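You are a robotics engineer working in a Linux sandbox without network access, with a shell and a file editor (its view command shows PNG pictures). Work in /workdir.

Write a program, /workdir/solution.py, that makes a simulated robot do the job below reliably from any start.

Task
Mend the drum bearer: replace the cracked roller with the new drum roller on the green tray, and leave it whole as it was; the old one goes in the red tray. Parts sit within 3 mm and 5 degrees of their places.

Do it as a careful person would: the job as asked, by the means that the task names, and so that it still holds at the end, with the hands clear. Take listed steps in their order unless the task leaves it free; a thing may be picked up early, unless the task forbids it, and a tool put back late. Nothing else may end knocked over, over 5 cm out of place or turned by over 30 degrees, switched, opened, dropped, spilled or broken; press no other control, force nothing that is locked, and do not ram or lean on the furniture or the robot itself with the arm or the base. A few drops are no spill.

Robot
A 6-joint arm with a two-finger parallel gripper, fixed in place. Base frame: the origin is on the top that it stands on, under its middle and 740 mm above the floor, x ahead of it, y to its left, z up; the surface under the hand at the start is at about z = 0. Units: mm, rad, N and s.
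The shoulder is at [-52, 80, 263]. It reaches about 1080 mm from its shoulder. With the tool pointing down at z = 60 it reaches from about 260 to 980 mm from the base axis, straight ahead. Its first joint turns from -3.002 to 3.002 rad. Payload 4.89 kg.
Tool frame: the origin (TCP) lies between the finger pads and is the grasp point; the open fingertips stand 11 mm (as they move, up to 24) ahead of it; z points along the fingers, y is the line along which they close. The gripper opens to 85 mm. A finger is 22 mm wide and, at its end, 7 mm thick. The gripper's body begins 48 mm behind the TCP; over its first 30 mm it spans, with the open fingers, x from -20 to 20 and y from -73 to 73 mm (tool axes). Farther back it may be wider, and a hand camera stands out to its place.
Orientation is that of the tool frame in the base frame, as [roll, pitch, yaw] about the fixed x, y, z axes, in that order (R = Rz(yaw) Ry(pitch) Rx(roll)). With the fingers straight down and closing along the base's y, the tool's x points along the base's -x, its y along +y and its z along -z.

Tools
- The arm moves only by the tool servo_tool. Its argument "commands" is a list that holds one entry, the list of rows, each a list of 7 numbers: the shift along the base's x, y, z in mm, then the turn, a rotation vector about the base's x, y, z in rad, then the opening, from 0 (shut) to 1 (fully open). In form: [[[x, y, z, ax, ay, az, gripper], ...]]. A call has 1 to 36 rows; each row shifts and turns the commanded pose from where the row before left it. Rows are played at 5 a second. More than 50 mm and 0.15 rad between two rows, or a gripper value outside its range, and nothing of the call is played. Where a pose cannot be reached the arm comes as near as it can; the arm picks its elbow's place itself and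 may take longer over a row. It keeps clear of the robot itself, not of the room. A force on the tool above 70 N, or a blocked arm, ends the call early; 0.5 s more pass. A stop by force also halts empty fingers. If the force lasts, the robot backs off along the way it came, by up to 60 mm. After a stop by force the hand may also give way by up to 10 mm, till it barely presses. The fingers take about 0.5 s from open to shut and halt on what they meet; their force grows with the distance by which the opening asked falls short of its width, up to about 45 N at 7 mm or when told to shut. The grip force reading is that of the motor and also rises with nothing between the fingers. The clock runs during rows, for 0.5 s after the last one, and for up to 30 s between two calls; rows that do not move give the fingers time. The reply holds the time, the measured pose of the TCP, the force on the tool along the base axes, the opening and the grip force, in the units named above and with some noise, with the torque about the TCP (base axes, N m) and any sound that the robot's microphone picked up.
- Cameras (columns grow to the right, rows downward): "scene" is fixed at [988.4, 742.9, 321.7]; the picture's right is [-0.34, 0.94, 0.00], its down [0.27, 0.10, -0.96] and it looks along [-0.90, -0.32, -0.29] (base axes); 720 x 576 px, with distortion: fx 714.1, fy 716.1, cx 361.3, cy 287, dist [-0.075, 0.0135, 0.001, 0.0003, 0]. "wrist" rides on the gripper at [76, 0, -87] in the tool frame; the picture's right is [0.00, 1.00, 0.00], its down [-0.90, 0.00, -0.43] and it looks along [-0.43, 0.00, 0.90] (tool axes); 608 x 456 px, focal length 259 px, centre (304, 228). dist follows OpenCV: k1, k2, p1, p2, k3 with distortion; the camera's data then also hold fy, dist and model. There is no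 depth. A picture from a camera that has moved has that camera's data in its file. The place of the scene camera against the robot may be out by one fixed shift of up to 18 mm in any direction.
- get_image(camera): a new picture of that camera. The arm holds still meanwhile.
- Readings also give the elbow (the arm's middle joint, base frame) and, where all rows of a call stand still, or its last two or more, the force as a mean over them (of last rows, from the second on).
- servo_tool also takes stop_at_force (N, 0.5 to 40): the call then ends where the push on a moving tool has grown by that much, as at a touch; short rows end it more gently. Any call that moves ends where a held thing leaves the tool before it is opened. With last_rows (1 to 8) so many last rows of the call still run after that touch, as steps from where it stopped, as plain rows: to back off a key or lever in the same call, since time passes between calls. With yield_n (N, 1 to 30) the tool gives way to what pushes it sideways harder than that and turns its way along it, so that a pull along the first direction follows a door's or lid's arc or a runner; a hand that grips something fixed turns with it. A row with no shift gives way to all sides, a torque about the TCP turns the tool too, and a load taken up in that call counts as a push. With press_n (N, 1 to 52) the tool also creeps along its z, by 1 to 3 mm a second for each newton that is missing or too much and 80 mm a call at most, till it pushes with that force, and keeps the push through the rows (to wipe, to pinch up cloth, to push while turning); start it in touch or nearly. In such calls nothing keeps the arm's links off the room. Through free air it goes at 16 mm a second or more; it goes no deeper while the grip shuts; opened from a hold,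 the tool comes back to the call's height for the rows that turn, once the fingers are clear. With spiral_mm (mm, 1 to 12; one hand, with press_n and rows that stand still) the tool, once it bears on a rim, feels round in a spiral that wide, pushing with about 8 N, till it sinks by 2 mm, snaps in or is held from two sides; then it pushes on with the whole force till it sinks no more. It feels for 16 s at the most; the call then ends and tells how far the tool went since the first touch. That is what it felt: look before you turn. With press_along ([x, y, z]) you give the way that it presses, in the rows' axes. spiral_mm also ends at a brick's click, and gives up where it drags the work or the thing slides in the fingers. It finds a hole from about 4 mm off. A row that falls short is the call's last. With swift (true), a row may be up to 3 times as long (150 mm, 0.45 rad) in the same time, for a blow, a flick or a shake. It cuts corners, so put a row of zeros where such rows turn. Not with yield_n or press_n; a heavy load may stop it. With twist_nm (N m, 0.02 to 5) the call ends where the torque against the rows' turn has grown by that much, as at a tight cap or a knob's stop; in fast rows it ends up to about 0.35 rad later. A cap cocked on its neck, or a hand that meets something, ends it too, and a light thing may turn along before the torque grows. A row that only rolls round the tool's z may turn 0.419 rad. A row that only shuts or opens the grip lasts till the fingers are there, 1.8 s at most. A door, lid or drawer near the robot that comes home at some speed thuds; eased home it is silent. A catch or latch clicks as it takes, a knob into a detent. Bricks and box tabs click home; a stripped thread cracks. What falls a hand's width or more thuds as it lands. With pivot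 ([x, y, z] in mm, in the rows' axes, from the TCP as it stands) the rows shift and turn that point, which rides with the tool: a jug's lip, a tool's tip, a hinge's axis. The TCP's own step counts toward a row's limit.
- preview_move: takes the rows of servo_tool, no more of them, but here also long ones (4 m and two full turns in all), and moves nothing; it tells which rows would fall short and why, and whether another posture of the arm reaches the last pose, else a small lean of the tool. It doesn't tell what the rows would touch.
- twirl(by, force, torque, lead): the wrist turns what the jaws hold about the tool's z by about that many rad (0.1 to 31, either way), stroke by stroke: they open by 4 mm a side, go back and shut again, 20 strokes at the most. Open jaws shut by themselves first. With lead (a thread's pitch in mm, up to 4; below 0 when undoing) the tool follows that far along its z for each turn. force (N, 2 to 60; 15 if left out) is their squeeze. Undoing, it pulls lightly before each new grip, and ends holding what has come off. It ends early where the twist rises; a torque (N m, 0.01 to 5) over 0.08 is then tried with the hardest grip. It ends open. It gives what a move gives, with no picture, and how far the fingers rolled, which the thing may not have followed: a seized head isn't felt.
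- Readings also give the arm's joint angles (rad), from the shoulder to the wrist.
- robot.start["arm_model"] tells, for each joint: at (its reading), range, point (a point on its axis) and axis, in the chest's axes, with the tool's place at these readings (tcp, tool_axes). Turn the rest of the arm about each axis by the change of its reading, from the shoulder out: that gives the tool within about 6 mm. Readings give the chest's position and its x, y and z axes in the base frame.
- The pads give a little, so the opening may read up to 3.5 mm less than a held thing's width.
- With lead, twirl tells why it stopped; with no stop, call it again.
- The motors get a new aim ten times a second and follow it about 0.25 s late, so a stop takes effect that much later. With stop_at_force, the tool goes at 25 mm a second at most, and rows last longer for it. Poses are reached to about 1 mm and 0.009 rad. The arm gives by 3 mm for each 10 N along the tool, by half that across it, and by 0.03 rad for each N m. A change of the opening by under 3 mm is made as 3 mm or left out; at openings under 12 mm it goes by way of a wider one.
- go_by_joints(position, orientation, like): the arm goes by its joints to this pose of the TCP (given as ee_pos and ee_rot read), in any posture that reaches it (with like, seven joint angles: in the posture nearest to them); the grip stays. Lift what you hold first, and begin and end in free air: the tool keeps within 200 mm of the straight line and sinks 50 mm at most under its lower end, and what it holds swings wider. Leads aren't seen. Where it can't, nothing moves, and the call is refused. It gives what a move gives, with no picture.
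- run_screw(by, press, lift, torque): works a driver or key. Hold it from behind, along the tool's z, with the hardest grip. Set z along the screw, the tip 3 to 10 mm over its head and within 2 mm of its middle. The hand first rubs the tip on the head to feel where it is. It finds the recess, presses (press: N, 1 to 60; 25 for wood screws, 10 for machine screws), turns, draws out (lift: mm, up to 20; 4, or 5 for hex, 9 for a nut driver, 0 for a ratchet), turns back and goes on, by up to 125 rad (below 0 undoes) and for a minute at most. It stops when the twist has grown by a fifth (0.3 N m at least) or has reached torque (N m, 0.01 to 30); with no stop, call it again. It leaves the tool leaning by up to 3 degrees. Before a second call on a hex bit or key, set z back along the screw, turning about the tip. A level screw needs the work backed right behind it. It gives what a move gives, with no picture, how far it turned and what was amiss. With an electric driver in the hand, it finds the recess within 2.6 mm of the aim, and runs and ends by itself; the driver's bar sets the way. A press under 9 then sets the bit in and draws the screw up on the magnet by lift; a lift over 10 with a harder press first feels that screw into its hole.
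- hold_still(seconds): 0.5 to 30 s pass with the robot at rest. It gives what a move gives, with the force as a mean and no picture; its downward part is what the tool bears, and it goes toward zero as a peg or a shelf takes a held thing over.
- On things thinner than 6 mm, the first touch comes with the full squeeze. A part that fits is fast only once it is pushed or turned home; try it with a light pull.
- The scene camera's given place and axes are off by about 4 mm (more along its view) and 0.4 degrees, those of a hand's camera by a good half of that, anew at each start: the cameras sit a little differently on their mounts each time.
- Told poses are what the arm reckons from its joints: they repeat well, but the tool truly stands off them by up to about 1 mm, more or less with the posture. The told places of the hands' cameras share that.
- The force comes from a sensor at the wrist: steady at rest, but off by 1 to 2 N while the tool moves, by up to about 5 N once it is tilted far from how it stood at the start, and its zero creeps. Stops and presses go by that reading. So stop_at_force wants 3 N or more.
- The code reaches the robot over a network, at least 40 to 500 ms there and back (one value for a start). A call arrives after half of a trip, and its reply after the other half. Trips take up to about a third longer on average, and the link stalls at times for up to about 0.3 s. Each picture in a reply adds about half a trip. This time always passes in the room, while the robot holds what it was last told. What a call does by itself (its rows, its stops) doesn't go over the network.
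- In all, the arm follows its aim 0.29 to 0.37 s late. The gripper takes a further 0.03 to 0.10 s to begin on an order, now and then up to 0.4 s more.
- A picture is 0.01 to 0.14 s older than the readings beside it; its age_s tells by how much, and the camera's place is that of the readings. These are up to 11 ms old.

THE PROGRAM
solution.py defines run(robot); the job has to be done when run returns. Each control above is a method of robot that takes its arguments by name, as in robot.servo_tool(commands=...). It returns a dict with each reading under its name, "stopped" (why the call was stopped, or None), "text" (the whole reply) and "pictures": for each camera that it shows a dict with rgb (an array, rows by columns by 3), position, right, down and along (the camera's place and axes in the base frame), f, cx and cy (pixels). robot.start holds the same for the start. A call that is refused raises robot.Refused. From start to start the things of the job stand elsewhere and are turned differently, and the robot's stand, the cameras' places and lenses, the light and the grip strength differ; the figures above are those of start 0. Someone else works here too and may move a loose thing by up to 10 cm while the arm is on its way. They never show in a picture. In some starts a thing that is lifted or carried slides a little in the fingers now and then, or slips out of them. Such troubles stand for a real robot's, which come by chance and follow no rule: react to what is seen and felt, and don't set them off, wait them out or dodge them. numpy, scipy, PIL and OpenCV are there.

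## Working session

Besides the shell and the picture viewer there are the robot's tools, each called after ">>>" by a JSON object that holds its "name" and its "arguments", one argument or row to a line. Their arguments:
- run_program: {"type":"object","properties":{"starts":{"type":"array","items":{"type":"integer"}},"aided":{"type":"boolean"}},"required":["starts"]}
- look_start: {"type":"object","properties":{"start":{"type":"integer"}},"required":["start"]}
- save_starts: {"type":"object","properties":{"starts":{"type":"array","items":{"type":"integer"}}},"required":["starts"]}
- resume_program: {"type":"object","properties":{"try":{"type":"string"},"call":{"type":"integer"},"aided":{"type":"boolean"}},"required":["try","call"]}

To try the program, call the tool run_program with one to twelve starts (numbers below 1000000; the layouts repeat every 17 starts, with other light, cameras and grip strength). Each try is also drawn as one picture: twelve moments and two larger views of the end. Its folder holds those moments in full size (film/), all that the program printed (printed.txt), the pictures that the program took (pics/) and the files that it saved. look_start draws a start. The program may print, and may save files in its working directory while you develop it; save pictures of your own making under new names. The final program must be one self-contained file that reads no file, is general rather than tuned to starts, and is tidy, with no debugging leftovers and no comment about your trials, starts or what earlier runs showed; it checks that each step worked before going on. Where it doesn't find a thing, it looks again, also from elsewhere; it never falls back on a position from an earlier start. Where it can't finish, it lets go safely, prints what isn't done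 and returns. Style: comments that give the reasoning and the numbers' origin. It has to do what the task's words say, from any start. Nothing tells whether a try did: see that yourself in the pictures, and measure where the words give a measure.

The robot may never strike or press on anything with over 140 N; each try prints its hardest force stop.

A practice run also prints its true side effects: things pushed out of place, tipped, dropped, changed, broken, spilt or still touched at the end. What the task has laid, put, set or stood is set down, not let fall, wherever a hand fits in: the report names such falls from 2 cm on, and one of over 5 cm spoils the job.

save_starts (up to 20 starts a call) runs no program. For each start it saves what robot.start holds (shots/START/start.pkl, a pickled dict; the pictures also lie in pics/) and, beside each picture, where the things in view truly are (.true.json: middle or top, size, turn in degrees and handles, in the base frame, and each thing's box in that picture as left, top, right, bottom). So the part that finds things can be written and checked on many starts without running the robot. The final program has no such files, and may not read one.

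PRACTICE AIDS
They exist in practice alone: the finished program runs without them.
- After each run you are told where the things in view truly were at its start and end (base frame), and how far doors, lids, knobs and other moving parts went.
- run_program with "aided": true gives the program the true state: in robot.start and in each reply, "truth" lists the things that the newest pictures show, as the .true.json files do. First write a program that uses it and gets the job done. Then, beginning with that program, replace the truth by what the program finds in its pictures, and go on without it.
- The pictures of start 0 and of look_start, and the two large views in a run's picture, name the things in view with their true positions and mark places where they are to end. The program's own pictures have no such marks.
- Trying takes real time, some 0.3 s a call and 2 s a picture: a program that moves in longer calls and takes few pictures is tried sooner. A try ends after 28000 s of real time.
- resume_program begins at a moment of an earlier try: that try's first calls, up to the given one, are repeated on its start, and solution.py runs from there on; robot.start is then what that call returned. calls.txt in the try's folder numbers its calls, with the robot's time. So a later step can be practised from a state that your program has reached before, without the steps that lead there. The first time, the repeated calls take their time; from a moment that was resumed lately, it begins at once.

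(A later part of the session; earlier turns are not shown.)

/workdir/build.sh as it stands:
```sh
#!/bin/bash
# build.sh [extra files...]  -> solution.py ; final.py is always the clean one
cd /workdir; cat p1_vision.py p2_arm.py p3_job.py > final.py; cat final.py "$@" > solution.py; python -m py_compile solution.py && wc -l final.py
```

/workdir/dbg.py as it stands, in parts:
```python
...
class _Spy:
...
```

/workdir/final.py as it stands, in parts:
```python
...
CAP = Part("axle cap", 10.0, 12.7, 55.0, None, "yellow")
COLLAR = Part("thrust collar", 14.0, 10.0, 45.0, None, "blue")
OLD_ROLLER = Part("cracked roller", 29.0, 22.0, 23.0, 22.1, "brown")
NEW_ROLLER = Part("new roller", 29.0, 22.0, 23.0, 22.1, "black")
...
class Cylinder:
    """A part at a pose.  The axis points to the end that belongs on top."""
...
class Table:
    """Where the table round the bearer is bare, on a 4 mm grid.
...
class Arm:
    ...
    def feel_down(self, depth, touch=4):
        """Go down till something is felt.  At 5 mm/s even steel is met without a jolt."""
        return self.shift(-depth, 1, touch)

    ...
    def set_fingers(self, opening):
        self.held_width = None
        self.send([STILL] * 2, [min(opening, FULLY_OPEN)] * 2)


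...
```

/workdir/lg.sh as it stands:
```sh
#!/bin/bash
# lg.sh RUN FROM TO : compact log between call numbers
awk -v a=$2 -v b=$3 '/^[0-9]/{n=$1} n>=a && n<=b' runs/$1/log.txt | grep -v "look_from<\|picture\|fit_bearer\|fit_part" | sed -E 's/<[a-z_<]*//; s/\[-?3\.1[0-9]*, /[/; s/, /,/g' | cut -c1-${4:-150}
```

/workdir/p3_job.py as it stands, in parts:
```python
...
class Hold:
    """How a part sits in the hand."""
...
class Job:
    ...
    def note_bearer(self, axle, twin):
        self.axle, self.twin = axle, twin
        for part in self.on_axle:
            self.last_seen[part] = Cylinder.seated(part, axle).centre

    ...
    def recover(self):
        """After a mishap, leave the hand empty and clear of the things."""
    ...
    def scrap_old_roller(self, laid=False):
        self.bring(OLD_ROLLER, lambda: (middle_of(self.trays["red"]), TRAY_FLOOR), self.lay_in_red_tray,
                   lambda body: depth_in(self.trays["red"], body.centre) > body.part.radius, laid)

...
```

```bash
cd /workdir && python - <<'EOF'
cal=open('runs/038_start39/cal.pkl','rb').read()
open('res2.py','w').write('''
def run(robot):
    global _R,_J
    _R=_Spy(robot); j=_J=Job(_R)
    j.mount,a,t,(pl,ro),op,j.trays=_pk.loads(CAL); j.on_axle=[]; j.note_bearer(a,t)
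    j.table=Table.__new__(Table); j.table.places,j.table.room,j.table.open_side=pl,ro,op
    j.last_seen.update({CAP:np.array([176,424,6.]),COLLAR:np.array([137,372,5.]),OLD_ROLLER:np.array([103,492,34.]),NEW_ROLLER:np.array([-115,251,15.])})
    p=j.arm.pose; j.hold=Hold(Cylinder(OLD_ROLLER,p.position-[0,0,13]),p); j.arm.opening=0.0
    j.recover(); j.scrap_old_roller()
CAL=%r
'''%cal)
EOF
./build.sh dbg.py res2.py
```

```text
1394 final.py
```

>>> {"name": "resume_program", "arguments": {
  "try": "037_start39",
  "call": 90
}}

```text
start 39: the program ran to its end; ended at 209 s after 37 calls; force stops 0; side effects: none; picture: runs/040_start39/film.png
truly, at the start (base frame, mm): drum bearer middle [70.0, 448.0, 32.0], turned 53.0 degrees; drum roller middle [37.0, 404.0, 34.0], turned 53.0 degrees; thrust collar middle [37.0, 404.0, 50.0], turned 53.0 degrees; drum roller middle [-115.0, 251.0, 15.0], turned 43.0 degrees; thrust collar middle [103.0, 492.0, 50.0], turned 53.0 degrees; axle cap middle [37.0, 404.0, 62.0], turned 53.0 degrees; axle cap middle [103.0, 492.0, 62.0], turned 53.0 degrees; cracked roller middle [103.0, 492.0, 34.0], turned 53.0 degrees; bearer scrap top [298.0, 660.0, 4.0], turned 61.0 degrees; red tray middle [298.0, 660.0, 10.0], turned 61.0 degrees; bearer leaflet middle [-79.0, 678.0, 133.0], turned 49.0 degrees
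truly, at the end (base frame, mm): drum bearer middle [70.0, 448.0, 32.0], turned 53.0 degrees; drum roller middle [36.0, 404.0, 34.0], turned 53.0 degrees; thrust collar middle [36.0, 404.0, 50.0], turned 53.0 degrees; drum roller middle [-115.0, 251.0, 15.0], turned 43.0 degrees; thrust collar middle [137.0, 372.0, 5.0], turned 46.0 degrees; axle cap middle [36.0, 404.0, 62.0], turned 53.0 degrees; axle cap middle [176.0, 424.0, 7.0], turned 43.0 degrees; cracked roller middle [284.0, 628.0, 15.0], turned 38.0 degrees; bearer scrap top [298.0, 660.0, 4.0], turned 61.0 degrees; red tray middle [298.0, 660.0, 10.0], turned 61.0 degrees; bearer leaflet middle [-79.0, 678.0, 133.0], turned 49.0 degrees
```

```bash
cd /workdir && ./lg.sh $(ls runs | tail -1) 1 22 130
```

```text
1 move 147.1 [102.7,491.7,103.7] [0.005,-1.658] F [-0.1,0.3,-1.3] w 57.3
3 move 149.5 [238.2,400.2,104.2] [0.0,-1.986] F [-0.3,0.5,-1.4] w 57.3
4 move 150.9 [238.0,400.3,104.0] [0.014,-1.986] F [0.0,-0.3,-1.1] w 57.3
5 move 152.6 [237.2,399.9,49.2] [0.002,-1.986] F [0.4,-0.1,-0.7] w 57.3
6 shift 159.0 [237.3,400.4,24.2] [0.002,-1.986] F [0.2,0.0,0.3] w 57.3 stopped in row 28:
7 set_fingers 160.5 [237.3,400.4,24.2] [0.002,-1.986] F [0.34,-0.05,0.12] w 73.2
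8 move 162.4 [237.0,400.3,99.6] [-0.002,-1.993] F [0.0,-0.5,-0.5] w 73.2
9 move 163.8 [237.8,400.4,104.0] [0.009,-1.986] F [0.0,0.2,-0.7] w 73.2
    measure cracked roller [237.18 400.44  11.2 ] tilt 0.2 under 0.1 s 0.99 0.2s
    grasp turn 0.00 lean 0.00 aside 0 span 58 room 10.7 (0.9s) cracked roller [237.18 400.44  11.2 ] tilt 0.2 under 0.1
16 move 172.2 [237.3,400.1,100.9] [0.002,-1.986] F [0.4,-0.5,0.1] w 74.1
17 move 174.2 [236.6,401.3,48.0] [0.002,-1.993] F [0.2,-0.1,0.0] w 74.1
19 ease_down 178.5 [237.0,399.2,23.9] [0.002,-1.986] F [0.3,-0.2,0.8] w 74.1
20 ease_down 179.8 [236.3,400.2,23.8] [0.002,-1.986] F [0.1,-0.5,0.0] w 74.1
21 set_fingers 181.3 [237.2,400.5,23.9] [0.002,-1.986] F [-0.12,-0.29,0.23] w 61.2
22 pick 182.8 [237.1,400.4,24.0] [0.002,-1.986] F [-0.21,-0.35,0.55] w 57.3
```

>>> {"name": "resume_program", "arguments": {
  "try": "037_start39",
  "call": 90,
  "aided": true
}}

```text
start 39: the program ran to its end; ended at 209 s after 37 calls; force stops 0; side effects: none; picture: runs/041_start39/film.png
truly, at the start (base frame, mm): drum bearer middle [70.0, 448.0, 32.0], turned 53.0 degrees; drum roller middle [37.0, 404.0, 34.0], turned 53.0 degrees; thrust collar middle [37.0, 404.0, 50.0], turned 53.0 degrees; drum roller middle [-115.0, 251.0, 15.0], turned 43.0 degrees; thrust collar middle [103.0, 492.0, 50.0], turned 53.0 degrees; axle cap middle [37.0, 404.0, 62.0], turned 53.0 degrees; axle cap middle [103.0, 492.0, 62.0], turned 53.0 degrees; cracked roller middle [103.0, 492.0, 34.0], turned 53.0 degrees; bearer scrap top [298.0, 660.0, 4.0], turned 61.0 degrees; red tray middle [298.0, 660.0, 10.0], turned 61.0 degrees; bearer leaflet middle [-79.0, 678.0, 133.0], turned 49.0 degrees
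truly, at the end (base frame, mm): drum bearer middle [70.0, 448.0, 32.0], turned 53.0 degrees; drum roller middle [36.0, 404.0, 34.0], turned 53.0 degrees; thrust collar middle [36.0, 404.0, 50.0], turned 53.0 degrees; drum roller middle [-115.0, 251.0, 15.0], turned 43.0 degrees; thrust collar middle [137.0, 372.0, 5.0], turned 46.0 degrees; axle cap middle [36.0, 404.0, 62.0], turned 53.0 degrees; axle cap middle [176.0, 424.0, 7.0], turned 43.0 degrees; cracked roller middle [283.0, 627.0, 15.0], turned 38.0 degrees; bearer scrap top [298.0, 660.0, 4.0], turned 61.0 degrees; red tray middle [298.0, 660.0, 10.0], turned 61.0 degrees; bearer leaflet middle [-79.0, 678.0, 133.0], turned 49.0 degrees
```

```bash
cd /workdir && ./lg.sh $(ls runs | tail -1) 1 22 130
```

```text
1 move 147.1 [102.7,491.7,103.7] [0.005,-1.658] F [0.1,0.1,-1.0] w 57.3
3 move 149.5 [238.2,400.2,104.2] [0.0,-1.986] F [-0.2,0.5,-1.4] w 57.3
4 move 150.9 [238.0,400.3,104.0] [0.014,-1.986] F [0.0,-0.3,-1.2] w 57.3
5 move 152.6 [237.2,399.9,49.2] [0.002,-1.986] F [0.4,-0.2,-0.7] w 57.3
6 shift 159.2 [237.1,400.5,24.2] [0.002,-1.986] F [0.2,0.1,0.2] w 57.3 stopped in row 29:
7 set_fingers 160.7 [237.1,400.5,24.1] [0.002,-1.986] F [0.36,0.26,0.02] w 73.2
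8 move 162.7 [236.8,400.3,99.5] [-0.002,-1.993] F [0.2,-0.3,-0.3] w 73.2
9 move 164.0 [237.8,400.5,104.7] [0.007,-1.986] F [0.4,0.1,-1.0] w 73.2
    measure cracked roller [237.05 400.57  11.18] tilt 0.2 under 0.1 s 0.99 0.2s
    grasp turn 0.00 lean 0.00 aside 0 span 58 room 10.6 (0.8s) cracked roller [237.05 400.57  11.18] tilt 0.2 under 0.1
16 move 172.4 [236.9,400.2,99.9] [-0.002,-1.981] F [0.0,0.0,0.0] w 74.1
17 move 174.1 [237.2,400.6,49.1] [0.0,-1.988] F [0.2,0.3,0.1] w 74.1
19 ease_down 178.3 [237.3,400.7,22.7] [0.0,-1.988] F [-0.3,0.4,0.3] w 74.1
20 ease_down 179.6 [237.3,400.4,23.9] [0.0,-1.988] F [0.1,0.2,-0.2] w 74.1
21 set_fingers 181.1 [237.3,400.4,23.9] [0.0,-1.988] F [0.11,0.0,-0.11] w 61.2
22 pick 183.1 [237.3,400.4,24.0] [0.0,-1.988] F [0.14,-0.05,0.21] w 57.3
```

```bash
cd /workdir && python - <<'EOF'
s=open('res2.py').read()
s=s.replace("    j.recover();","    j.arm.set_fingers(70); j.arm.set_fingers(0)\n    j.recover();")
open('res2.py','w').write(s)
EOF
./build.sh dbg.py res2.py
```

```text
1394 final.py
```

>>> {"name": "resume_program", "arguments": {
  "try": "037_start39",
  "call": 90,
  "aided": true
}}

```text
start 39: the program ran to its end; ended at 205 s after 35 calls; force stops 0; side effects: none; picture: runs/042_start39/film.png
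truly, at the start (base frame, mm): drum bearer middle [70.0, 448.0, 32.0], turned 53.0 degrees; drum roller middle [37.0, 404.0, 34.0], turned 53.0 degrees; thrust collar middle [37.0, 404.0, 50.0], turned 53.0 degrees; drum roller middle [-115.0, 251.0, 15.0], turned 43.0 degrees; thrust collar middle [103.0, 492.0, 50.0], turned 53.0 degrees; axle cap middle [37.0, 404.0, 62.0], turned 53.0 degrees; axle cap middle [103.0, 492.0, 62.0], turned 53.0 degrees; cracked roller middle [103.0, 492.0, 34.0], turned 53.0 degrees; bearer scrap top [298.0, 660.0, 4.0], turned 61.0 degrees; red tray middle [298.0, 660.0, 10.0], turned 61.0 degrees; bearer leaflet middle [-79.0, 678.0, 133.0], turned 49.0 degrees
truly, at the end (base frame, mm): drum bearer middle [70.0, 448.0, 32.0], turned 53.0 degrees; drum roller middle [36.0, 404.0, 34.0], turned 53.0 degrees; thrust collar middle [36.0, 404.0, 50.0], turned 53.0 degrees; drum roller middle [-115.0, 251.0, 15.0], turned 43.0 degrees; thrust collar middle [137.0, 372.0, 5.0], turned 46.0 degrees; axle cap middle [36.0, 404.0, 62.0], turned 53.0 degrees; axle cap middle [176.0, 424.0, 7.0], turned 43.0 degrees; cracked roller middle [258.0, 624.0, 15.0], turned 37.0 degrees; bearer scrap top [298.0, 660.0, 4.0], turned 61.0 degrees; red tray middle [298.0, 660.0, 10.0], turned 61.0 degrees; bearer leaflet middle [-79.0, 678.0, 133.0], turned 49.0 degrees
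```

```bash
cd /workdir && ./lg.sh $(ls runs | tail -1) 1 24 120
```

```text
1 set_fingers> 147.3 [103.1,491.6,90.9] [0.004,-1.658] F [-0.24,-0.34,-1.1] w 69.9
2 set_fingers> 149.0 [103.1,491.6,90.9] [0.004,-1.658] F [-0.24,-0.34,-0.94] w 0.0
3 set_fingers 150.9 [103.2,491.6,90.8] [0.004,-1.658] F [-0.25,-0.35,-0.92] w 85.2
4 move 152.2 [102.9,491.6,100.1] [0.007,-1.658] F [0.7,0.4,-0.9] w 85.2
5 move 153.6 [102.9,491.6,100.0] [0.004,-1.658] F [0.3,0.0,-0.6] w 85.2
6 recover> 156.1 [102.8,491.6,100.0] [0.004,-1.658] F [0.27,0.03,-0.62] w 85.2
    measure cracked roller [102.89 491.96  34.21] tilt 0.2 under 23.1 s 1.00 0.2s
    grasp turn 0.00 lean 0.00 aside 0 span 58 room 43.9 (0.9s) cracked roller [102.89 491.96  34.21] tilt 0.2 under 23.1
13 move 164.6 [103.0,491.5,99.8] [-0.003,-1.66] F [-0.4,-0.2,-0.1] w 74.4
14 move 166.1 [103.0,492.0,71.9] [-0.003,-1.66] F [0.2,-0.4,0.0] w 74.4
16 ease_down 170.3 [103.0,492.0,47.6] [0.007,-1.653] F [0.1,0.2,0.4] w 74.4
17 ease_down 171.7 [102.8,491.9,46.5] [0.007,-1.653] F [0.2,0.1,0.3] w 74.4
18 set_fingers 173.2 [102.8,491.9,46.5] [0.007,-1.653] F [0.23,0.23,0.32] w 61.2
19 pick 175.6 [102.8,492.0,46.7] [0.007,-1.653] F [0.37,0.29,0.68] w 57.3
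20 shift 179.0 [102.7,491.7,90.2] [0.007,-1.653] F [0.2,0.1,-1.1] w 57.3
21 move 180.3 [102.8,491.8,103.4] [0.007,-1.653] F [0.3,0.1,-1.4] w 57.3
22 move 182.6 [327.4,573.2,102.9] [0.003,-2.007] F [-0.3,0.3,-1.4] w 57.3
24 move 184.9 [258.1,623.7,103.3] [0.007,-1.882] F [0.7,-0.8,-0.8] w 57.3
```

```bash
cd /workdir && python - <<'EOF'
s=open('res2.py').read()
s=s.replace("    j.arm.set_fingers(70);","    j.arm.feel_down(16,6); j.arm.set_fingers(70);")
open('res2.py','w').write(s)
EOF
./build.sh dbg.py res2.py
```

```text
1394 final.py
```

>>> {"name": "resume_program", "arguments": {
  "try": "037_start39",
  "call": 90,
  "aided": true
}}

```text
start 39: the program ran to its end; ended at 207 s after 36 calls; force stops 0; side effects: none; picture: runs/043_start39/film.png
truly, at the start (base frame, mm): drum bearer middle [70.0, 448.0, 32.0], turned 53.0 degrees; drum roller middle [37.0, 404.0, 34.0], turned 53.0 degrees; thrust collar middle [37.0, 404.0, 50.0], turned 53.0 degrees; drum roller middle [-115.0, 251.0, 15.0], turned 43.0 degrees; thrust collar middle [103.0, 492.0, 50.0], turned 53.0 degrees; axle cap middle [37.0, 404.0, 62.0], turned 53.0 degrees; axle cap middle [103.0, 492.0, 62.0], turned 53.0 degrees; cracked roller middle [103.0, 492.0, 34.0], turned 53.0 degrees; bearer scrap top [298.0, 660.0, 4.0], turned 61.0 degrees; red tray middle [298.0, 660.0, 10.0], turned 61.0 degrees; bearer leaflet middle [-79.0, 678.0, 133.0], turned 49.0 degrees
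truly, at the end (base frame, mm): drum bearer middle [70.0, 448.0, 32.0], turned 53.0 degrees; drum roller middle [37.0, 404.0, 34.0], turned 53.0 degrees; thrust collar middle [37.0, 404.0, 50.0], turned 53.0 degrees; drum roller middle [-115.0, 251.0, 15.0], turned 43.0 degrees; thrust collar middle [137.0, 372.0, 5.0], turned 46.0 degrees; axle cap middle [37.0, 404.0, 62.0], turned 53.0 degrees; axle cap middle [176.0, 424.0, 7.0], turned 43.0 degrees; cracked roller middle [259.0, 625.0, 15.0], turned 39.0 degrees; bearer scrap top [298.0, 660.0, 4.0], turned 61.0 degrees; red tray middle [298.0, 660.0, 10.0], turned 61.0 degrees; bearer leaflet middle [-79.0, 678.0, 133.0], turned 49.0 degrees
```

```bash
cd /workdir && ./lg.sh $(ls runs | tail -1) 1 14 120
```

```text
1 shift 150.1 [102.9,491.8,74.6] [0.004,-1.658] F [0.2,-0.5,-0.7] w 57.3
2 set_fingers> 151.6 [102.9,491.8,74.6] [0.004,-1.658] F [0.29,-0.2,-0.34] w 69.9
3 set_fingers> 153.3 [103.2,491.7,74.6] [0.003,-1.658] F [0.87,-0.42,0.09] w 12.0
4 set_fingers 154.8 [103.3,491.7,74.6] [0.007,-1.658] F [0.54,-0.29,0.22] w 28.5
5 move 156.4 [103.4,491.9,100.3] [0.004,-1.658] F [-0.4,-0.4,-0.9] w 28.5
6 move 157.8 [103.3,491.9,100.1] [0.007,-1.658] F [-0.2,-0.4,-0.8] w 28.5
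7 recover> 160.3 [103.5,491.8,100.1] [0.007,-1.658] F [-0.3,-0.31,-0.81] w 28.5
    measure cracked roller [103.13 491.94  34.22] tilt 0.2 under 23.1 s 1.00 0.2s
    grasp turn 0.00 lean 0.00 aside 0 span 58 room 43.9 (0.9s) cracked roller [103.13 491.94  34.22] tilt 0.2 under 23.1
14 move 168.8 [104.2,492.0,100.7] [-0.003,-1.662] F [0.2,0.1,0.3] w 74.4
```

```bash
cd /workdir && ./build.sh && cmp final.py solution.py && cp final.py final_v6.py && awk 'length>120' solution.py | wc -l
```

```text
1394 final.py
0
```

>>> {"name": "run_program", "arguments": {
  "starts": [41,42,43,44,45,46,47,48,49,50,51,52]
}}

```text
start 41: the program ran to its end; ended at 278 s after 204 calls; force stops 0; side effects: none; picture: runs/044_start41/film.png
truly, at the start (base frame, mm): drum bearer middle [194.0, 449.0, 32.0], turned 84.0 degrees; drum roller middle [188.0, 394.0, 34.0], turned 84.0 degrees; thrust collar middle [188.0, 394.0, 50.0], turned 84.0 degrees; drum roller middle [-38.0, 346.0, 15.0], turned 50.0 degrees; thrust collar middle [199.0, 504.0, 50.0], turned 84.0 degrees; axle cap middle [188.0, 394.0, 62.0], turned 84.0 degrees; axle cap middle [199.0, 504.0, 62.0], turned 84.0 degrees; cracked roller middle [199.0, 504.0, 34.0], turned 84.0 degrees; bearer scrap top [345.0, 711.0, 4.0], turned 58.0 degrees
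truly, at the end (base frame, mm): drum bearer middle [194.0, 449.0, 32.0], turned 84.0 degrees; drum roller middle [188.0, 394.0, 34.0], turned 84.0 degrees; thrust collar middle [188.0, 394.0, 50.0], turned 84.0 degrees; drum roller middle [199.0, 504.0, 34.0], turned 19.0 degrees; thrust collar middle [199.0, 504.0, 50.0], turned 87.0 degrees; axle cap middle [188.0, 394.0, 62.0], turned 84.0 degrees; axle cap middle [199.0, 504.0, 62.0], turned 85.0 degrees; cracked roller middle [333.0, 710.0, 15.0], turned 79.0 degrees; bearer scrap top [345.0, 711.0, 4.0], turned 58.0 degrees; red tray middle [345.0, 711.0, 10.0], turned 58.0 degrees; bearer leaflet middle [-81.0, 694.0, 133.0], turned 45.0 degrees; green tray middle [-79.0, 328.0, 7.0], turned 50.0 degrees
Done: find the bearer, the red tray and the new roller.
Done: take off the axle cap.
Done: take off the thrust collar.
Done: lay the cracked roller in the red tray.
Done: fit the new roller.
Done: fit the thrust collar.
Done: snap on the axle cap.
Done: check the red tray and get clear.

start 42: the program ran to its end; ended at 314 s after 199 calls; force stops 0; side effects: none; picture: runs/044_start42/film.png
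truly, at the start (base frame, mm): drum bearer middle [98.0, 444.0, 32.0], turned 88.0 degrees; drum roller middle [97.0, 389.0, 34.0], turned 88.0 degrees; thrust collar middle [97.0, 389.0, 50.0], turned 88.0 degrees; drum roller middle [-118.0, 259.0, 15.0], turned 50.0 degrees; thrust collar middle [100.0, 499.0, 50.0], turned 88.0 degrees; axle cap middle [97.0, 389.0, 62.0], turned 88.0 degrees; axle cap middle [100.0, 499.0, 62.0], turned 88.0 degrees; cracked roller middle [100.0, 499.0, 34.0], turned 88.0 degrees; bearer scrap top [274.0, 653.0, 4.0], turned 42.0 degrees; red tray middle [274.0, 653.0, 10.0], turned 42.0 degrees
truly, at the end (base frame, mm): drum bearer middle [98.0, 444.0, 32.0], turned 89.0 degrees; drum roller middle [97.0, 389.0, 34.0], turned 89.0 degrees; thrust collar middle [97.0, 389.0, 50.0], turned 89.0 degrees; drum roller middle [99.0, 500.0, 34.0], turned 12.0 degrees; thrust collar middle [100.0, 499.0, 50.0], turned 88.0 degrees; axle cap middle [97.0, 389.0, 62.0], turned 89.0 degrees; axle cap middle [99.0, 499.0, 62.0], turned 90.0 degrees; cracked roller middle [273.0, 655.0, 15.0], turned 75.0 degrees; bearer scrap top [274.0, 653.0, 4.0], turned 42.0 degrees; bearer leaflet middle [-54.0, 716.0, 133.0], turned 45.0 degrees; red tray middle [274.0, 653.0, 10.0], turned 42.0 degrees; green tray middle [-159.0, 241.0, 7.0], turned 50.0 degrees
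Done: find the bearer, the red tray and the new roller.
Done: take off the axle cap.
Done: take off the thrust collar.
Done: lay the cracked roller in the red tray.
Done: fit the new roller.
Done: fit the thrust collar.
Done: snap on the axle cap.
Done: check the red tray and get clear.

start 43: the program ran to its end; ended at 328 s after 196 calls; force stops 0; side effects: none; picture: runs/044_start43/film.png
truly, at the start (base frame, mm): drum bearer middle [130.0, 388.0, 32.0], turned -15.0 degrees; drum roller middle [77.0, 402.0, 34.0], turned -15.0 degrees; thrust collar middle [77.0, 402.0, 50.0], turned -15.0 degrees; drum roller middle [-92.0, 271.0, 15.0], turned 60.0 degrees; thrust collar middle [183.0, 373.0, 50.0], turned -15.0 degrees; axle cap middle [77.0, 402.0, 62.0], turned -15.0 degrees; axle cap middle [183.0, 373.0, 62.0], turned -15.0 degrees; cracked roller middle [183.0, 373.0, 34.0], turned -15.0 degrees; bearer scrap top [279.0, 654.0, 4.0], turned 56.0 degrees; red tray middle [279.0, 654.0, 10.0], turned 56.0 degrees; bearer leaflet middle [-77.0, 664.0, 133.0], turned 46.0 degrees; green tray middle [-130.0, 247.0, 7.0], turned 60.0 degrees
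truly, at the end (base frame, mm): drum bearer middle [130.0, 388.0, 32.0], turned -15.0 degrees; drum roller middle [77.0, 402.0, 34.0], turned -15.0 degrees; thrust collar middle [77.0, 402.0, 50.0], turned -15.0 degrees; drum roller middle [184.0, 373.0, 34.0], turned 13.0 degrees; thrust collar middle [183.0, 373.0, 50.0], turned -17.0 degrees; axle cap middle [77.0, 402.0, 62.0], turned -15.0 degrees; axle cap middle [183.0, 373.0, 62.0], turned -15.0 degrees; cracked roller middle [281.0, 660.0, 15.0], turned -15.0 degrees; bearer scrap top [279.0, 654.0, 4.0], turned 56.0 degrees; red tray middle [279.0, 654.0, 10.0], turned 56.0 degrees; green tray middle [-130.0, 246.0, 7.0], turned 60.0 degrees; bearer leaflet middle [-77.0, 664.0, 133.0], turned 46.0 degrees
Done: find the bearer, the red tray and the new roller.
Done: take off the axle cap.
Done: take off the thrust collar.
Done: lay the cracked roller in the red tray.
Done: fit the new roller.
Done: fit the thrust collar.
Done: snap on the axle cap.
Done: check the red tray and get clear.

start 44: the program ran to its end; ended at 286 s after 205 calls; force stops 0; side effects: none; picture: runs/044_start44/film.png
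truly, at the start (base frame, mm): drum bearer middle [205.0, 458.0, 32.0], turned 21.0 degrees; drum roller middle [154.0, 438.0, 34.0], turned 21.0 degrees; thrust collar middle [154.0, 438.0, 50.0], turned 21.0 degrees; drum roller middle [-23.0, 333.0, 15.0], turned 62.0 degrees; thrust collar middle [256.0, 478.0, 50.0], turned 21.0 degrees; axle cap middle [154.0, 438.0, 62.0], turned 21.0 degrees; axle cap middle [256.0, 478.0, 62.0], turned 21.0 degrees; cracked roller middle [256.0, 478.0, 34.0], turned 21.0 degrees; bearer scrap top [290.0, 779.0, 4.0], turned 39.0 degrees; bearer leaflet middle [-104.0, 646.0, 133.0], turned 48.0 degrees; green tray middle [-59.0, 307.0, 7.0], turned 62.0 degrees
truly, at the end (base frame, mm): drum bearer middle [205.0, 458.0, 32.0], turned 21.0 degrees; drum roller middle [154.0, 438.0, 34.0], turned 21.0 degrees; thrust collar middle [154.0, 438.0, 50.0], turned 21.0 degrees; drum roller middle [256.0, 477.0, 34.0], turned 26.0 degrees; thrust collar middle [256.0, 478.0, 50.0], turned 24.0 degrees; axle cap middle [154.0, 438.0, 62.0], turned 21.0 degrees; axle cap middle [256.0, 478.0, 62.0], turned 22.0 degrees; cracked roller middle [271.0, 746.0, 15.0], turned 28.0 degrees; red tray middle [290.0, 779.0, 10.0], turned 39.0 degrees; bearer leaflet middle [-104.0, 646.0, 133.0], turned 48.0 degrees; green tray middle [-59.0, 308.0, 7.0], turned 62.0 degrees
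Done: find the bearer, the red tray and the new roller.
Done: take off the axle cap.
Done: take off the thrust collar.
Done: lay the cracked roller in the red tray.
Done: fit the new roller.
Done: fit the thrust collar.
Done: snap on the axle cap.
Done: check the red tray and get clear.

start 45: the program ran to its end; ended at 327 s after 228 calls; force stops 0; side effects: none; picture: runs/044_start45/film.png
truly, at the start (base frame, mm): drum bearer middle [110.0, 436.0, 32.0], turned 48.0 degrees; drum roller middle [73.0, 395.0, 34.0], turned 48.0 degrees; thrust collar middle [73.0, 395.0, 50.0], turned 48.0 degrees; drum roller middle [-95.0, 272.0, 15.0], turned 62.0 degrees; thrust collar middle [147.0, 476.0, 50.0], turned 48.0 degrees; axle cap middle [73.0, 395.0, 62.0], turned 48.0 degrees; axle cap middle [147.0, 476.0, 62.0], turned 48.0 degrees; cracked roller middle [147.0, 476.0, 34.0], turned 48.0 degrees; bearer scrap top [290.0, 675.0, 4.0], turned 41.0 degrees
truly, at the end (base frame, mm): drum bearer middle [111.0, 435.0, 32.0], turned 47.0 degrees; drum roller middle [74.0, 395.0, 34.0], turned 47.0 degrees; thrust collar middle [74.0, 395.0, 50.0], turned 47.0 degrees; drum roller middle [148.0, 475.0, 34.0], turned 23.0 degrees; thrust collar middle [148.0, 476.0, 50.0], turned 37.0 degrees; axle cap middle [74.0, 395.0, 62.0], turned 47.0 degrees; axle cap middle [148.0, 475.0, 62.0], turned 50.0 degrees; cracked roller middle [284.0, 682.0, 15.0], turned 39.0 degrees; bearer scrap top [290.0, 675.0, 4.0], turned 41.0 degrees; red tray middle [290.0, 675.0, 10.0], turned 41.0 degrees; bearer leaflet middle [-133.0, 635.0, 133.0], turned 47.0 degrees; green tray middle [-131.0, 246.0, 7.0], turned 62.0 degrees
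Done: find the bearer, the red tray and the new roller.
Done: take off the axle cap.
Done: take off the thrust collar.
Done: lay the cracked roller in the red tray.
Done: fit the new roller.
The thrust collar: it is no longer where it was; trying again.
Done: fit the thrust collar.
Done: snap on the axle cap.
Done: check the red tray and get clear.

start 46: the program ran to its end; ended at 398 s after 222 calls; force stops 0; side effects: none; picture: runs/044_start46/film.png
truly, at the start (base frame, mm): drum bearer middle [197.0, 467.0, 32.0], turned 68.0 degrees; drum roller middle [177.0, 416.0, 34.0], turned 68.0 degrees; thrust collar middle [177.0, 416.0, 50.0], turned 68.0 degrees; drum roller middle [-26.0, 345.0, 15.0], turned 54.0 degrees; thrust collar middle [218.0, 518.0, 50.0], turned 68.0 degrees; axle cap middle [177.0, 416.0, 62.0], turned 68.0 degrees; axle cap middle [218.0, 518.0, 62.0], turned 68.0 degrees; cracked roller middle [218.0, 518.0, 34.0], turned 68.0 degrees; bearer scrap top [353.0, 753.0, 4.0], turned 49.0 degrees; bearer leaflet middle [-29.0, 704.0, 133.0], turned 45.0 degrees; green tray middle [-66.0, 325.0, 7.0], turned 54.0 degrees
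truly, at the end (base frame, mm): drum bearer middle [198.0, 466.0, 32.0], turned 68.0 degrees; drum roller middle [177.0, 415.0, 34.0], turned 68.0 degrees; thrust collar middle [177.0, 415.0, 50.0], turned 68.0 degrees; drum roller middle [219.0, 517.0, 34.0], turned 18.0 degrees; thrust collar middle [219.0, 516.0, 50.0], turned 58.0 degrees; axle cap middle [177.0, 415.0, 62.0], turned 68.0 degrees; axle cap middle [219.0, 517.0, 62.0], turned 68.0 degrees; cracked roller middle [355.0, 749.0, 15.0], turned 61.0 degrees; bearer scrap top [353.0, 754.0, 4.0], turned 49.0 degrees; bearer leaflet middle [-29.0, 704.0, 133.0], turned 45.0 degrees; red tray middle [353.0, 754.0, 10.0], turned 49.0 degrees; green tray middle [-66.0, 325.0, 7.0], turned 54.0 degrees
Done: find the bearer, the red tray and the new roller.
Done: take off the axle cap.
Done: take off the thrust collar.
The cracked roller: it slipped in the fingers; trying again.
Done: lay the cracked roller in the red tray.
Done: fit the new roller.
Done: fit the thrust collar.
Done: snap on the axle cap.
Done: check the red tray and get clear.

start 47: the program ran to its end; ended at 309 s after 243 calls; force stops 0; side effects: none; picture: runs/044_start47/film.png
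truly, at the start (base frame, mm): drum bearer middle [304.0, -378.0, 32.0], turned -78.0 degrees; drum roller middle [293.0, -324.0, 34.0], turned -78.0 degrees; thrust collar middle [293.0, -324.0, 50.0], turned -78.0 degrees; drum roller middle [253.0, -85.0, 15.0], turned -78.0 degrees; thrust collar middle [316.0, -432.0, 50.0], turned -78.0 degrees; axle cap middle [293.0, -324.0, 62.0], turned -78.0 degrees; axle cap middle [316.0, -432.0, 62.0], turned -78.0 degrees; cracked roller middle [316.0, -432.0, 34.0], turned -78.0 degrees; bearer scrap top [316.0, -693.0, 4.0], turned -111.0 degrees; red tray middle [316.0, -693.0, 10.0], turned -111.0 degrees
truly, at the end (base frame, mm): drum bearer middle [304.0, -378.0, 32.0], turned -78.0 degrees; drum roller middle [293.0, -324.0, 34.0], turned -78.0 degrees; thrust collar middle [293.0, -324.0, 50.0], turned -78.0 degrees; drum roller middle [316.0, -431.0, 34.0], turned -113.0 degrees; thrust collar middle [316.0, -432.0, 50.0], turned -78.0 degrees; axle cap middle [293.0, -324.0, 62.0], turned -78.0 degrees; axle cap middle [316.0, -432.0, 62.0], turned -79.0 degrees; cracked roller middle [301.0, -671.0, 15.0], turned -89.0 degrees; bearer scrap top [316.0, -693.0, 4.0], turned -111.0 degrees; bearer leaflet middle [547.0, -304.0, 133.0], turned -90.0 degrees; red tray middle [316.0, -693.0, 10.0], turned -111.0 degrees; green tray middle [263.0, -42.0, 7.0], turned -78.0 degrees
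Done: find the bearer, the red tray and the new roller.
Done: take off the axle cap.
Done: take off the thrust collar.
Done: lay the cracked roller in the red tray.
Done: fit the new roller.
Done: fit the thrust collar.
Done: snap on the axle cap.
Done: check the red tray and get clear.

start 48: the program ran to its end; ended at 402 s after 309 calls; force stops 0; side effects: none; picture: runs/044_start48/film.png
truly, at the start (base frame, mm): drum bearer middle [324.0, -271.0, 32.0], turned -103.0 degrees; drum roller middle [337.0, -217.0, 34.0], turned -103.0 degrees; thrust collar middle [337.0, -217.0, 50.0], turned -103.0 degrees; drum roller middle [268.0, -10.0, 15.0], turned -94.0 degrees; thrust collar middle [311.0, -324.0, 50.0], turned -103.0 degrees; axle cap middle [337.0, -217.0, 62.0], turned -103.0 degrees; axle cap middle [311.0, -324.0, 62.0], turned -103.0 degrees; cracked roller middle [311.0, -324.0, 34.0], turned -103.0 degrees; bearer scrap top [258.0, -576.0, 4.0], turned -112.0 degrees; red tray middle [258.0, -576.0, 10.0], turned -112.0 degrees
truly, at the end (base frame, mm): drum bearer middle [324.0, -271.0, 32.0], turned -103.0 degrees; drum roller middle [336.0, -217.0, 34.0], turned -103.0 degrees; thrust collar middle [336.0, -217.0, 50.0], turned -103.0 degrees; drum roller middle [311.0, -324.0, 34.0], turned -60.0 degrees; thrust collar middle [311.0, -324.0, 50.0], turned -98.0 degrees; axle cap middle [336.0, -217.0, 62.0], turned -103.0 degrees; axle cap middle [311.0, -324.0, 62.0], turned -103.0 degrees; cracked roller middle [261.0, -555.0, 15.0], turned -121.0 degrees; bearer scrap top [258.0, -576.0, 4.0], turned -112.0 degrees; bearer leaflet middle [538.0, -313.0, 133.0], turned -90.0 degrees; red tray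 middle [258.0, -576.0, 10.0], turned -112.0 degrees; green tray middle [291.0, 28.0, 7.0], turned -94.0 degrees
Done: find the bearer, the red tray and the new roller.
Done: take off the axle cap.
Done: take off the thrust collar.
Done: lay the cracked roller in the red tray.
The new roller is not where it was; searching.
The new roller: it is no longer where it was; trying again.
The new roller is not where it was; searching.
Done: fit the new roller.
Done: fit the thrust collar.
Done: snap on the axle cap.
Done: check the red tray and get clear.

start 49: the program ran to its end; ended at 335 s after 198 calls; force stops 0; side effects: none; picture: runs/044_start49/film.png
truly, at the start (base frame, mm): drum bearer middle [193.0, 454.0, 32.0], turned 59.0 degrees; drum roller middle [164.0, 407.0, 34.0], turned 59.0 degrees; thrust collar middle [164.0, 407.0, 50.0], turned 59.0 degrees; drum roller middle [-44.0, 354.0, 15.0], turned 46.0 degrees; thrust collar middle [221.0, 501.0, 50.0], turned 59.0 degrees; axle cap middle [164.0, 407.0, 62.0], turned 59.0 degrees; axle cap middle [221.0, 501.0, 62.0], turned 59.0 degrees; cracked roller middle [221.0, 501.0, 34.0], turned 59.0 degrees; bearer scrap top [357.0, 736.0, 4.0], turned 46.0 degrees
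truly, at the end (base frame, mm): drum bearer middle [193.0, 454.0, 32.0], turned 59.0 degrees; drum roller middle [164.0, 407.0, 34.0], turned 59.0 degrees; thrust collar middle [164.0, 407.0, 50.0], turned 59.0 degrees; drum roller middle [222.0, 501.0, 34.0], turned 12.0 degrees; thrust collar middle [221.0, 502.0, 50.0], turned 58.0 degrees; axle cap middle [164.0, 407.0, 62.0], turned 59.0 degrees; axle cap middle [221.0, 501.0, 62.0], turned 58.0 degrees; cracked roller middle [340.0, 701.0, 15.0], turned 55.0 degrees; bearer scrap top [357.0, 736.0, 4.0], turned 46.0 degrees; red tray middle [357.0, 736.0, 10.0], turned 46.0 degrees; bearer leaflet middle [-73.0, 699.0, 133.0], turned 45.0 degrees; green tray middle [-86.0, 339.0, 7.0], turned 46.0 degrees
Done: find the bearer, the red tray and the new roller.
Done: take off the axle cap.
Done: take off the thrust collar.
Done: lay the cracked roller in the red tray.
Done: fit the new roller.
Done: fit the thrust collar.
Done: snap on the axle cap.
Done: check the red tray and get clear.

start 50: the program ran to its end; ended at 296 s after 212 calls; force stops 0; side effects: none; picture: runs/044_start50/film.png
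truly, at the start (base frame, mm): drum bearer middle [551.0, -415.0, 32.0], turned -4.0 degrees; drum roller middle [497.0, -411.0, 34.0], turned -4.0 degrees; thrust collar middle [497.0, -411.0, 50.0], turned -4.0 degrees; drum roller middle [257.0, -235.0, 15.0], turned 2.0 degrees; thrust collar middle [606.0, -419.0, 50.0], turned -4.0 degrees; axle cap middle [497.0, -411.0, 62.0], turned -4.0 degrees; axle cap middle [606.0, -419.0, 62.0], turned -4.0 degrees; cracked roller middle [606.0, -419.0, 34.0], turned -4.0 degrees; bearer scrap top [697.0, -210.0, 4.0], turned 2.0 degrees; bearer leaflet middle [551.0, 31.0, 133.0], turned -3.0 degrees; right folding flap middle [580.0, 455.0, 125.0], turned to -0.0 degrees (shut 0.0, open 160.0); apron drawer middle [421.0, 408.0, -31.0], slid to 0.0 (shut 0.0, open 400.0)
truly, at the end (base frame, mm): drum bearer middle [551.0, -415.0, 32.0], turned -4.0 degrees; drum roller middle [497.0, -411.0, 34.0], turned -4.0 degrees; thrust collar middle [497.0, -411.0, 50.0], turned -4.0 degrees; drum roller middle [606.0, -419.0, 34.0], turned 18.0 degrees; thrust collar middle [607.0, -418.0, 50.0], turned -3.0 degrees; axle cap middle [497.0, -411.0, 62.0], turned -4.0 degrees; axle cap middle [606.0, -419.0, 62.0], turned -4.0 degrees; cracked roller middle [705.0, -207.0, 15.0], turned 16.0 degrees; bearer scrap top [697.0, -210.0, 4.0], turned 2.0 degrees; red tray middle [697.0, -210.0, 10.0], turned 2.0 degrees
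truly, parts that move: right folding flap turns from 0 (shut) to 160 (open) degrees: -0 at the start, -0 to -0 on the way, -0 at the end; apron drawer slides from 0 (shut) to 400 (open) mm: 0 at the start, 0 to 0 on the way, 0 at the end
Done: find the bearer, the red tray and the new roller.
Done: take off the axle cap.
Done: take off the thrust collar.
Done: lay the cracked roller in the red tray.
Done: fit the new roller.
Done: fit the thrust collar.
Done: snap on the axle cap.
Done: check the red tray and get clear.

start 51: the program ran to its end; ended at 287 s after 194 calls; force stops 0; side effects: none; picture: runs/044_start51/film.png
truly, at the start (base frame, mm): drum bearer middle [97.0, 428.0, 32.0], turned 41.0 degrees; drum roller middle [56.0, 392.0, 34.0], turned 41.0 degrees; thrust collar middle [56.0, 392.0, 50.0], turned 41.0 degrees; drum roller middle [-86.0, 268.0, 15.0], turned 53.0 degrees; thrust collar middle [139.0, 464.0, 50.0], turned 41.0 degrees; axle cap middle [56.0, 392.0, 62.0], turned 41.0 degrees; axle cap middle [139.0, 464.0, 62.0], turned 41.0 degrees; cracked roller middle [139.0, 464.0, 34.0], turned 41.0 degrees; bearer scrap top [291.0, 692.0, 4.0], turned 30.0 degrees; bearer leaflet middle [-165.0, 583.0, 133.0], turned 41.0 degrees; green tray middle [-126.0, 249.0, 7.0], turned 53.0 degrees; red tray middle [291.0, 692.0, 10.0], turned 30.0 degrees
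truly, at the end (base frame, mm): drum bearer middle [97.0, 428.0, 32.0], turned 41.0 degrees; drum roller middle [56.0, 391.0, 34.0], turned 41.0 degrees; thrust collar middle [56.0, 391.0, 50.0], turned 41.0 degrees; drum roller middle [139.0, 464.0, 34.0], turned 19.0 degrees; thrust collar middle [138.0, 464.0, 50.0], turned 20.0 degrees; axle cap middle [56.0, 391.0, 62.0], turned 41.0 degrees; axle cap middle [138.0, 464.0, 62.0], turned 45.0 degrees; cracked roller middle [289.0, 670.0, 15.0], turned 32.0 degrees; bearer scrap top [291.0, 692.0, 4.0], turned 30.0 degrees; red tray middle [291.0, 692.0, 10.0], turned 30.0 degrees; bearer leaflet middle [-165.0, 583.0, 133.0], turned 41.0 degrees; green tray middle [-126.0, 248.0, 7.0], turned 53.0 degrees
Done: find the bearer, the red tray and the new roller.
Done: take off the axle cap.
Done: take off the thrust collar.
Done: lay the cracked roller in the red tray.
Done: fit the new roller.
Done: fit the thrust collar.
Done: snap on the axle cap.
Done: check the red tray and get clear.

start 52: the program ran to its end; ended at 292 s after 212 calls; force stops 0; side effects: none; picture: runs/044_start52/film.png
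truly, at the start (base frame, mm): drum bearer middle [314.0, -360.0, 32.0], turned -85.0 degrees; drum roller middle [310.0, -305.0, 34.0], turned -85.0 degrees; thrust collar middle [310.0, -305.0, 50.0], turned -85.0 degrees; drum roller middle [256.0, -90.0, 15.0], turned -98.0 degrees; thrust collar middle [319.0, -415.0, 50.0], turned -85.0 degrees; axle cap middle [310.0, -305.0, 62.0], turned -85.0 degrees; axle cap middle [319.0, -415.0, 62.0], turned -85.0 degrees; cracked roller middle [319.0, -415.0, 34.0], turned -85.0 degrees; bearer scrap top [250.0, -649.0, 4.0], turned -85.0 degrees; bearer leaflet middle [534.0, -470.0, 133.0], turned -89.0 degrees; green tray middle [281.0, -53.0, 7.0], turned -98.0 degrees
truly, at the end (base frame, mm): drum bearer middle [314.0, -360.0, 32.0], turned -85.0 degrees; drum roller middle [310.0, -305.0, 34.0], turned -85.0 degrees; thrust collar middle [310.0, -305.0, 50.0], turned -85.0 degrees; drum roller middle [319.0, -415.0, 34.0], turned -131.0 degrees; thrust collar middle [319.0, -415.0, 50.0], turned -75.0 degrees; axle cap middle [310.0, -305.0, 62.0], turned -85.0 degrees; axle cap middle [319.0, -415.0, 62.0], turned -85.0 degrees; cracked roller middle [260.0, -601.0, 15.0], turned -98.0 degrees; bearer scrap top [250.0, -649.0, 4.0], turned -85.0 degrees; bearer leaflet middle [534.0, -470.0, 133.0], turned -89.0 degrees; red tray middle [250.0, -649.0, 10.0], turned -85.0 degrees; green tray middle [280.0, -53.0, 7.0], turned -98.0 degrees
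Done: find the bearer, the red tray and the new roller.
Done: take off the axle cap.
Done: take off the thrust collar.
Done: lay the cracked roller in the red tray.
Done: fit the new roller.
Done: fit the thrust collar.
Done: snap on the axle cap.
Done: check the red tray and get clear.
```

```bash
cd /workdir && cmp solution.py final_v6.py && echo same && wc -l solution.py && python3 -c "import ast;ast.parse(open('solution.py').read());print('parses')" && ls runs/044_start48 runs/044_start48/pics | head -80 && cat runs/044_start48/printed.txt && grep -n "open(\|pickle\|imwrite\|truth\|\.save(" solution.py
```

```text
same
1394 solution.py
parses
runs/044_start48:
calls.txt
film
film.png
pics
printed.txt
solution.py

runs/044_start48/pics:
000_scene.json
000_scene.png
000_wrist.json
000_wrist.png
001_scene.json
001_scene.png
004_wrist.json
004_wrist.png
008_wrist.json
008_wrist.png
014_wrist.json
014_wrist.png
018_wrist.json
018_wrist.png
022_wrist.json
022_wrist.png
026_wrist.json
026_wrist.png
028_wrist.json
028_wrist.png
033_wrist.json
033_wrist.png
053_wrist.json
053_wrist.png
055_wrist.json
055_wrist.png
059_wrist.json
059_wrist.png
061_wrist.json
061_wrist.png
066_wrist.json
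066_wrist.png
088_wrist.json
088_wrist.png
090_wrist.json
090_wrist.png
094_wrist.json
094_wrist.png
096_wrist.json
096_wrist.png
101_wrist.json
101_wrist.png
110_wrist.json
110_wrist.png
112_wrist.json
112_wrist.png
121_wrist.json
121_wrist.png
124_wrist.json
124_wrist.png
146_wrist.json
146_wrist.png
149_wrist.json
149_wrist.png
150_scene.json
150_scene.png
154_wrist.json
154_wrist.png
157_wrist.json
157_wrist.png
165_wrist.json
165_wrist.png
168_wrist.json
168_wrist.png
202_wrist.json
202_wrist.png
211_wrist.json
211_wrist.png
214_wrist.json
214_wrist.png
220_wrist.json
Done: find the bearer, the red tray and the new roller.
Done: take off the axle cap.
Done: take off the thrust collar.
Done: lay the cracked roller in the red tray.
The new roller is not where it was; searching.
The new roller: it is no longer where it was; trying again.
The new roller is not where it was; searching.
Done: fit the new roller.
Done: fit the thrust collar.
Done: snap on the axle cap.
Done: check the red tray and get clear.
```

```bash
cd /workdir && for s in 41 42 43 44 45 46 47 48 49 50 51 52; do echo "== $s"; cat runs/044_start$s/printed.txt; done; ls runs/044_start48/film
```

```text
== 41
Done: find the bearer, the red tray and the new roller.
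Done: take off the axle cap.
Done: take off the thrust collar.
Done: lay the cracked roller in the red tray.
Done: fit the new roller.
Done: fit the thrust collar.
Done: snap on the axle cap.
Done: check the red tray and get clear.
== 42
Done: find the bearer, the red tray and the new roller.
Done: take off the axle cap.
Done: take off the thrust collar.
Done: lay the cracked roller in the red tray.
Done: fit the new roller.
Done: fit the thrust collar.
Done: snap on the axle cap.
Done: check the red tray and get clear.
== 43
Done: find the bearer, the red tray and the new roller.
Done: take off the axle cap.
Done: take off the thrust collar.
Done: lay the cracked roller in the red tray.
Done: fit the new roller.
Done: fit the thrust collar.
Done: snap on the axle cap.
Done: check the red tray and get clear.
== 44
Done: find the bearer, the red tray and the new roller.
Done: take off the axle cap.
Done: take off the thrust collar.
Done: lay the cracked roller in the red tray.
Done: fit the new roller.
Done: fit the thrust collar.
Done: snap on the axle cap.
Done: check the red tray and get clear.
== 45
Done: find the bearer, the red tray and the new roller.
Done: take off the axle cap.
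Done: take off the thrust collar.
Done: lay the cracked roller in the red tray.
Done: fit the new roller.
The thrust collar: it is no longer where it was; trying again.
Done: fit the thrust collar.
Done: snap on the axle cap.
Done: check the red tray and get clear.
== 46
Done: find the bearer, the red tray and the new roller.
Done: take off the axle cap.
Done: take off the thrust collar.
The cracked roller: it slipped in the fingers; trying again.
Done: lay the cracked roller in the red tray.
Done: fit the new roller.
Done: fit the thrust collar.
Done: snap on the axle cap.
Done: check the red tray and get clear.
== 47
Done: find the bearer, the red tray and the new roller.
Done: take off the axle cap.
Done: take off the thrust collar.
Done: lay the cracked roller in the red tray.
Done: fit the new roller.
Done: fit the thrust collar.
Done: snap on the axle cap.
Done: check the red tray and get clear.
== 48
Done: find the bearer, the red tray and the new roller.
Done: take off the axle cap.
Done: take off the thrust collar.
Done: lay the cracked roller in the red tray.
The new roller is not where it was; searching.
The new roller: it is no longer where it was; trying again.
The new roller is not where it was; searching.
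Done: fit the new roller.
Done: fit the thrust collar.
Done: snap on the axle cap.
Done: check the red tray and get clear.
== 49
Done: find the bearer, the red tray and the new roller.
Done: take off the axle cap.
Done: take off the thrust collar.
Done: lay the cracked roller in the red tray.
Done: fit the new roller.
Done: fit the thrust collar.
Done: snap on the axle cap.
Done: check the red tray and get clear.
== 50
Done: find the bearer, the red tray and the new roller.
Done: take off the axle cap.
Done: take off the thrust collar.
Done: lay the cracked roller in the red tray.
Done: fit the new roller.
Done: fit the thrust collar.
Done: snap on the axle cap.
Done: check the red tray and get clear.
== 51
Done: find the bearer, the red tray and the new roller.
Done: take off the axle cap.
Done: take off the thrust collar.
Done: lay the cracked roller in the red tray.
Done: fit the new roller.
Done: fit the thrust collar.
Done: snap on the axle cap.
Done: check the red tray and get clear.
== 52
Done: find the bearer, the red tray and the new roller.
Done: take off the axle cap.
Done: take off the thrust collar.
Done: lay the cracked roller in the red tray.
Done: fit the new roller.
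Done: fit the thrust collar.
Done: snap on the axle cap.
Done: check the red tray and get clear.
00_0s.png
01_18s.png
02_44s.png
03_68s.png
04_91s.png
05_117s.png
06_149s.png
07_185s.png
08_233s.png
09_276s.png
10_343s.png
11_402s.png
```

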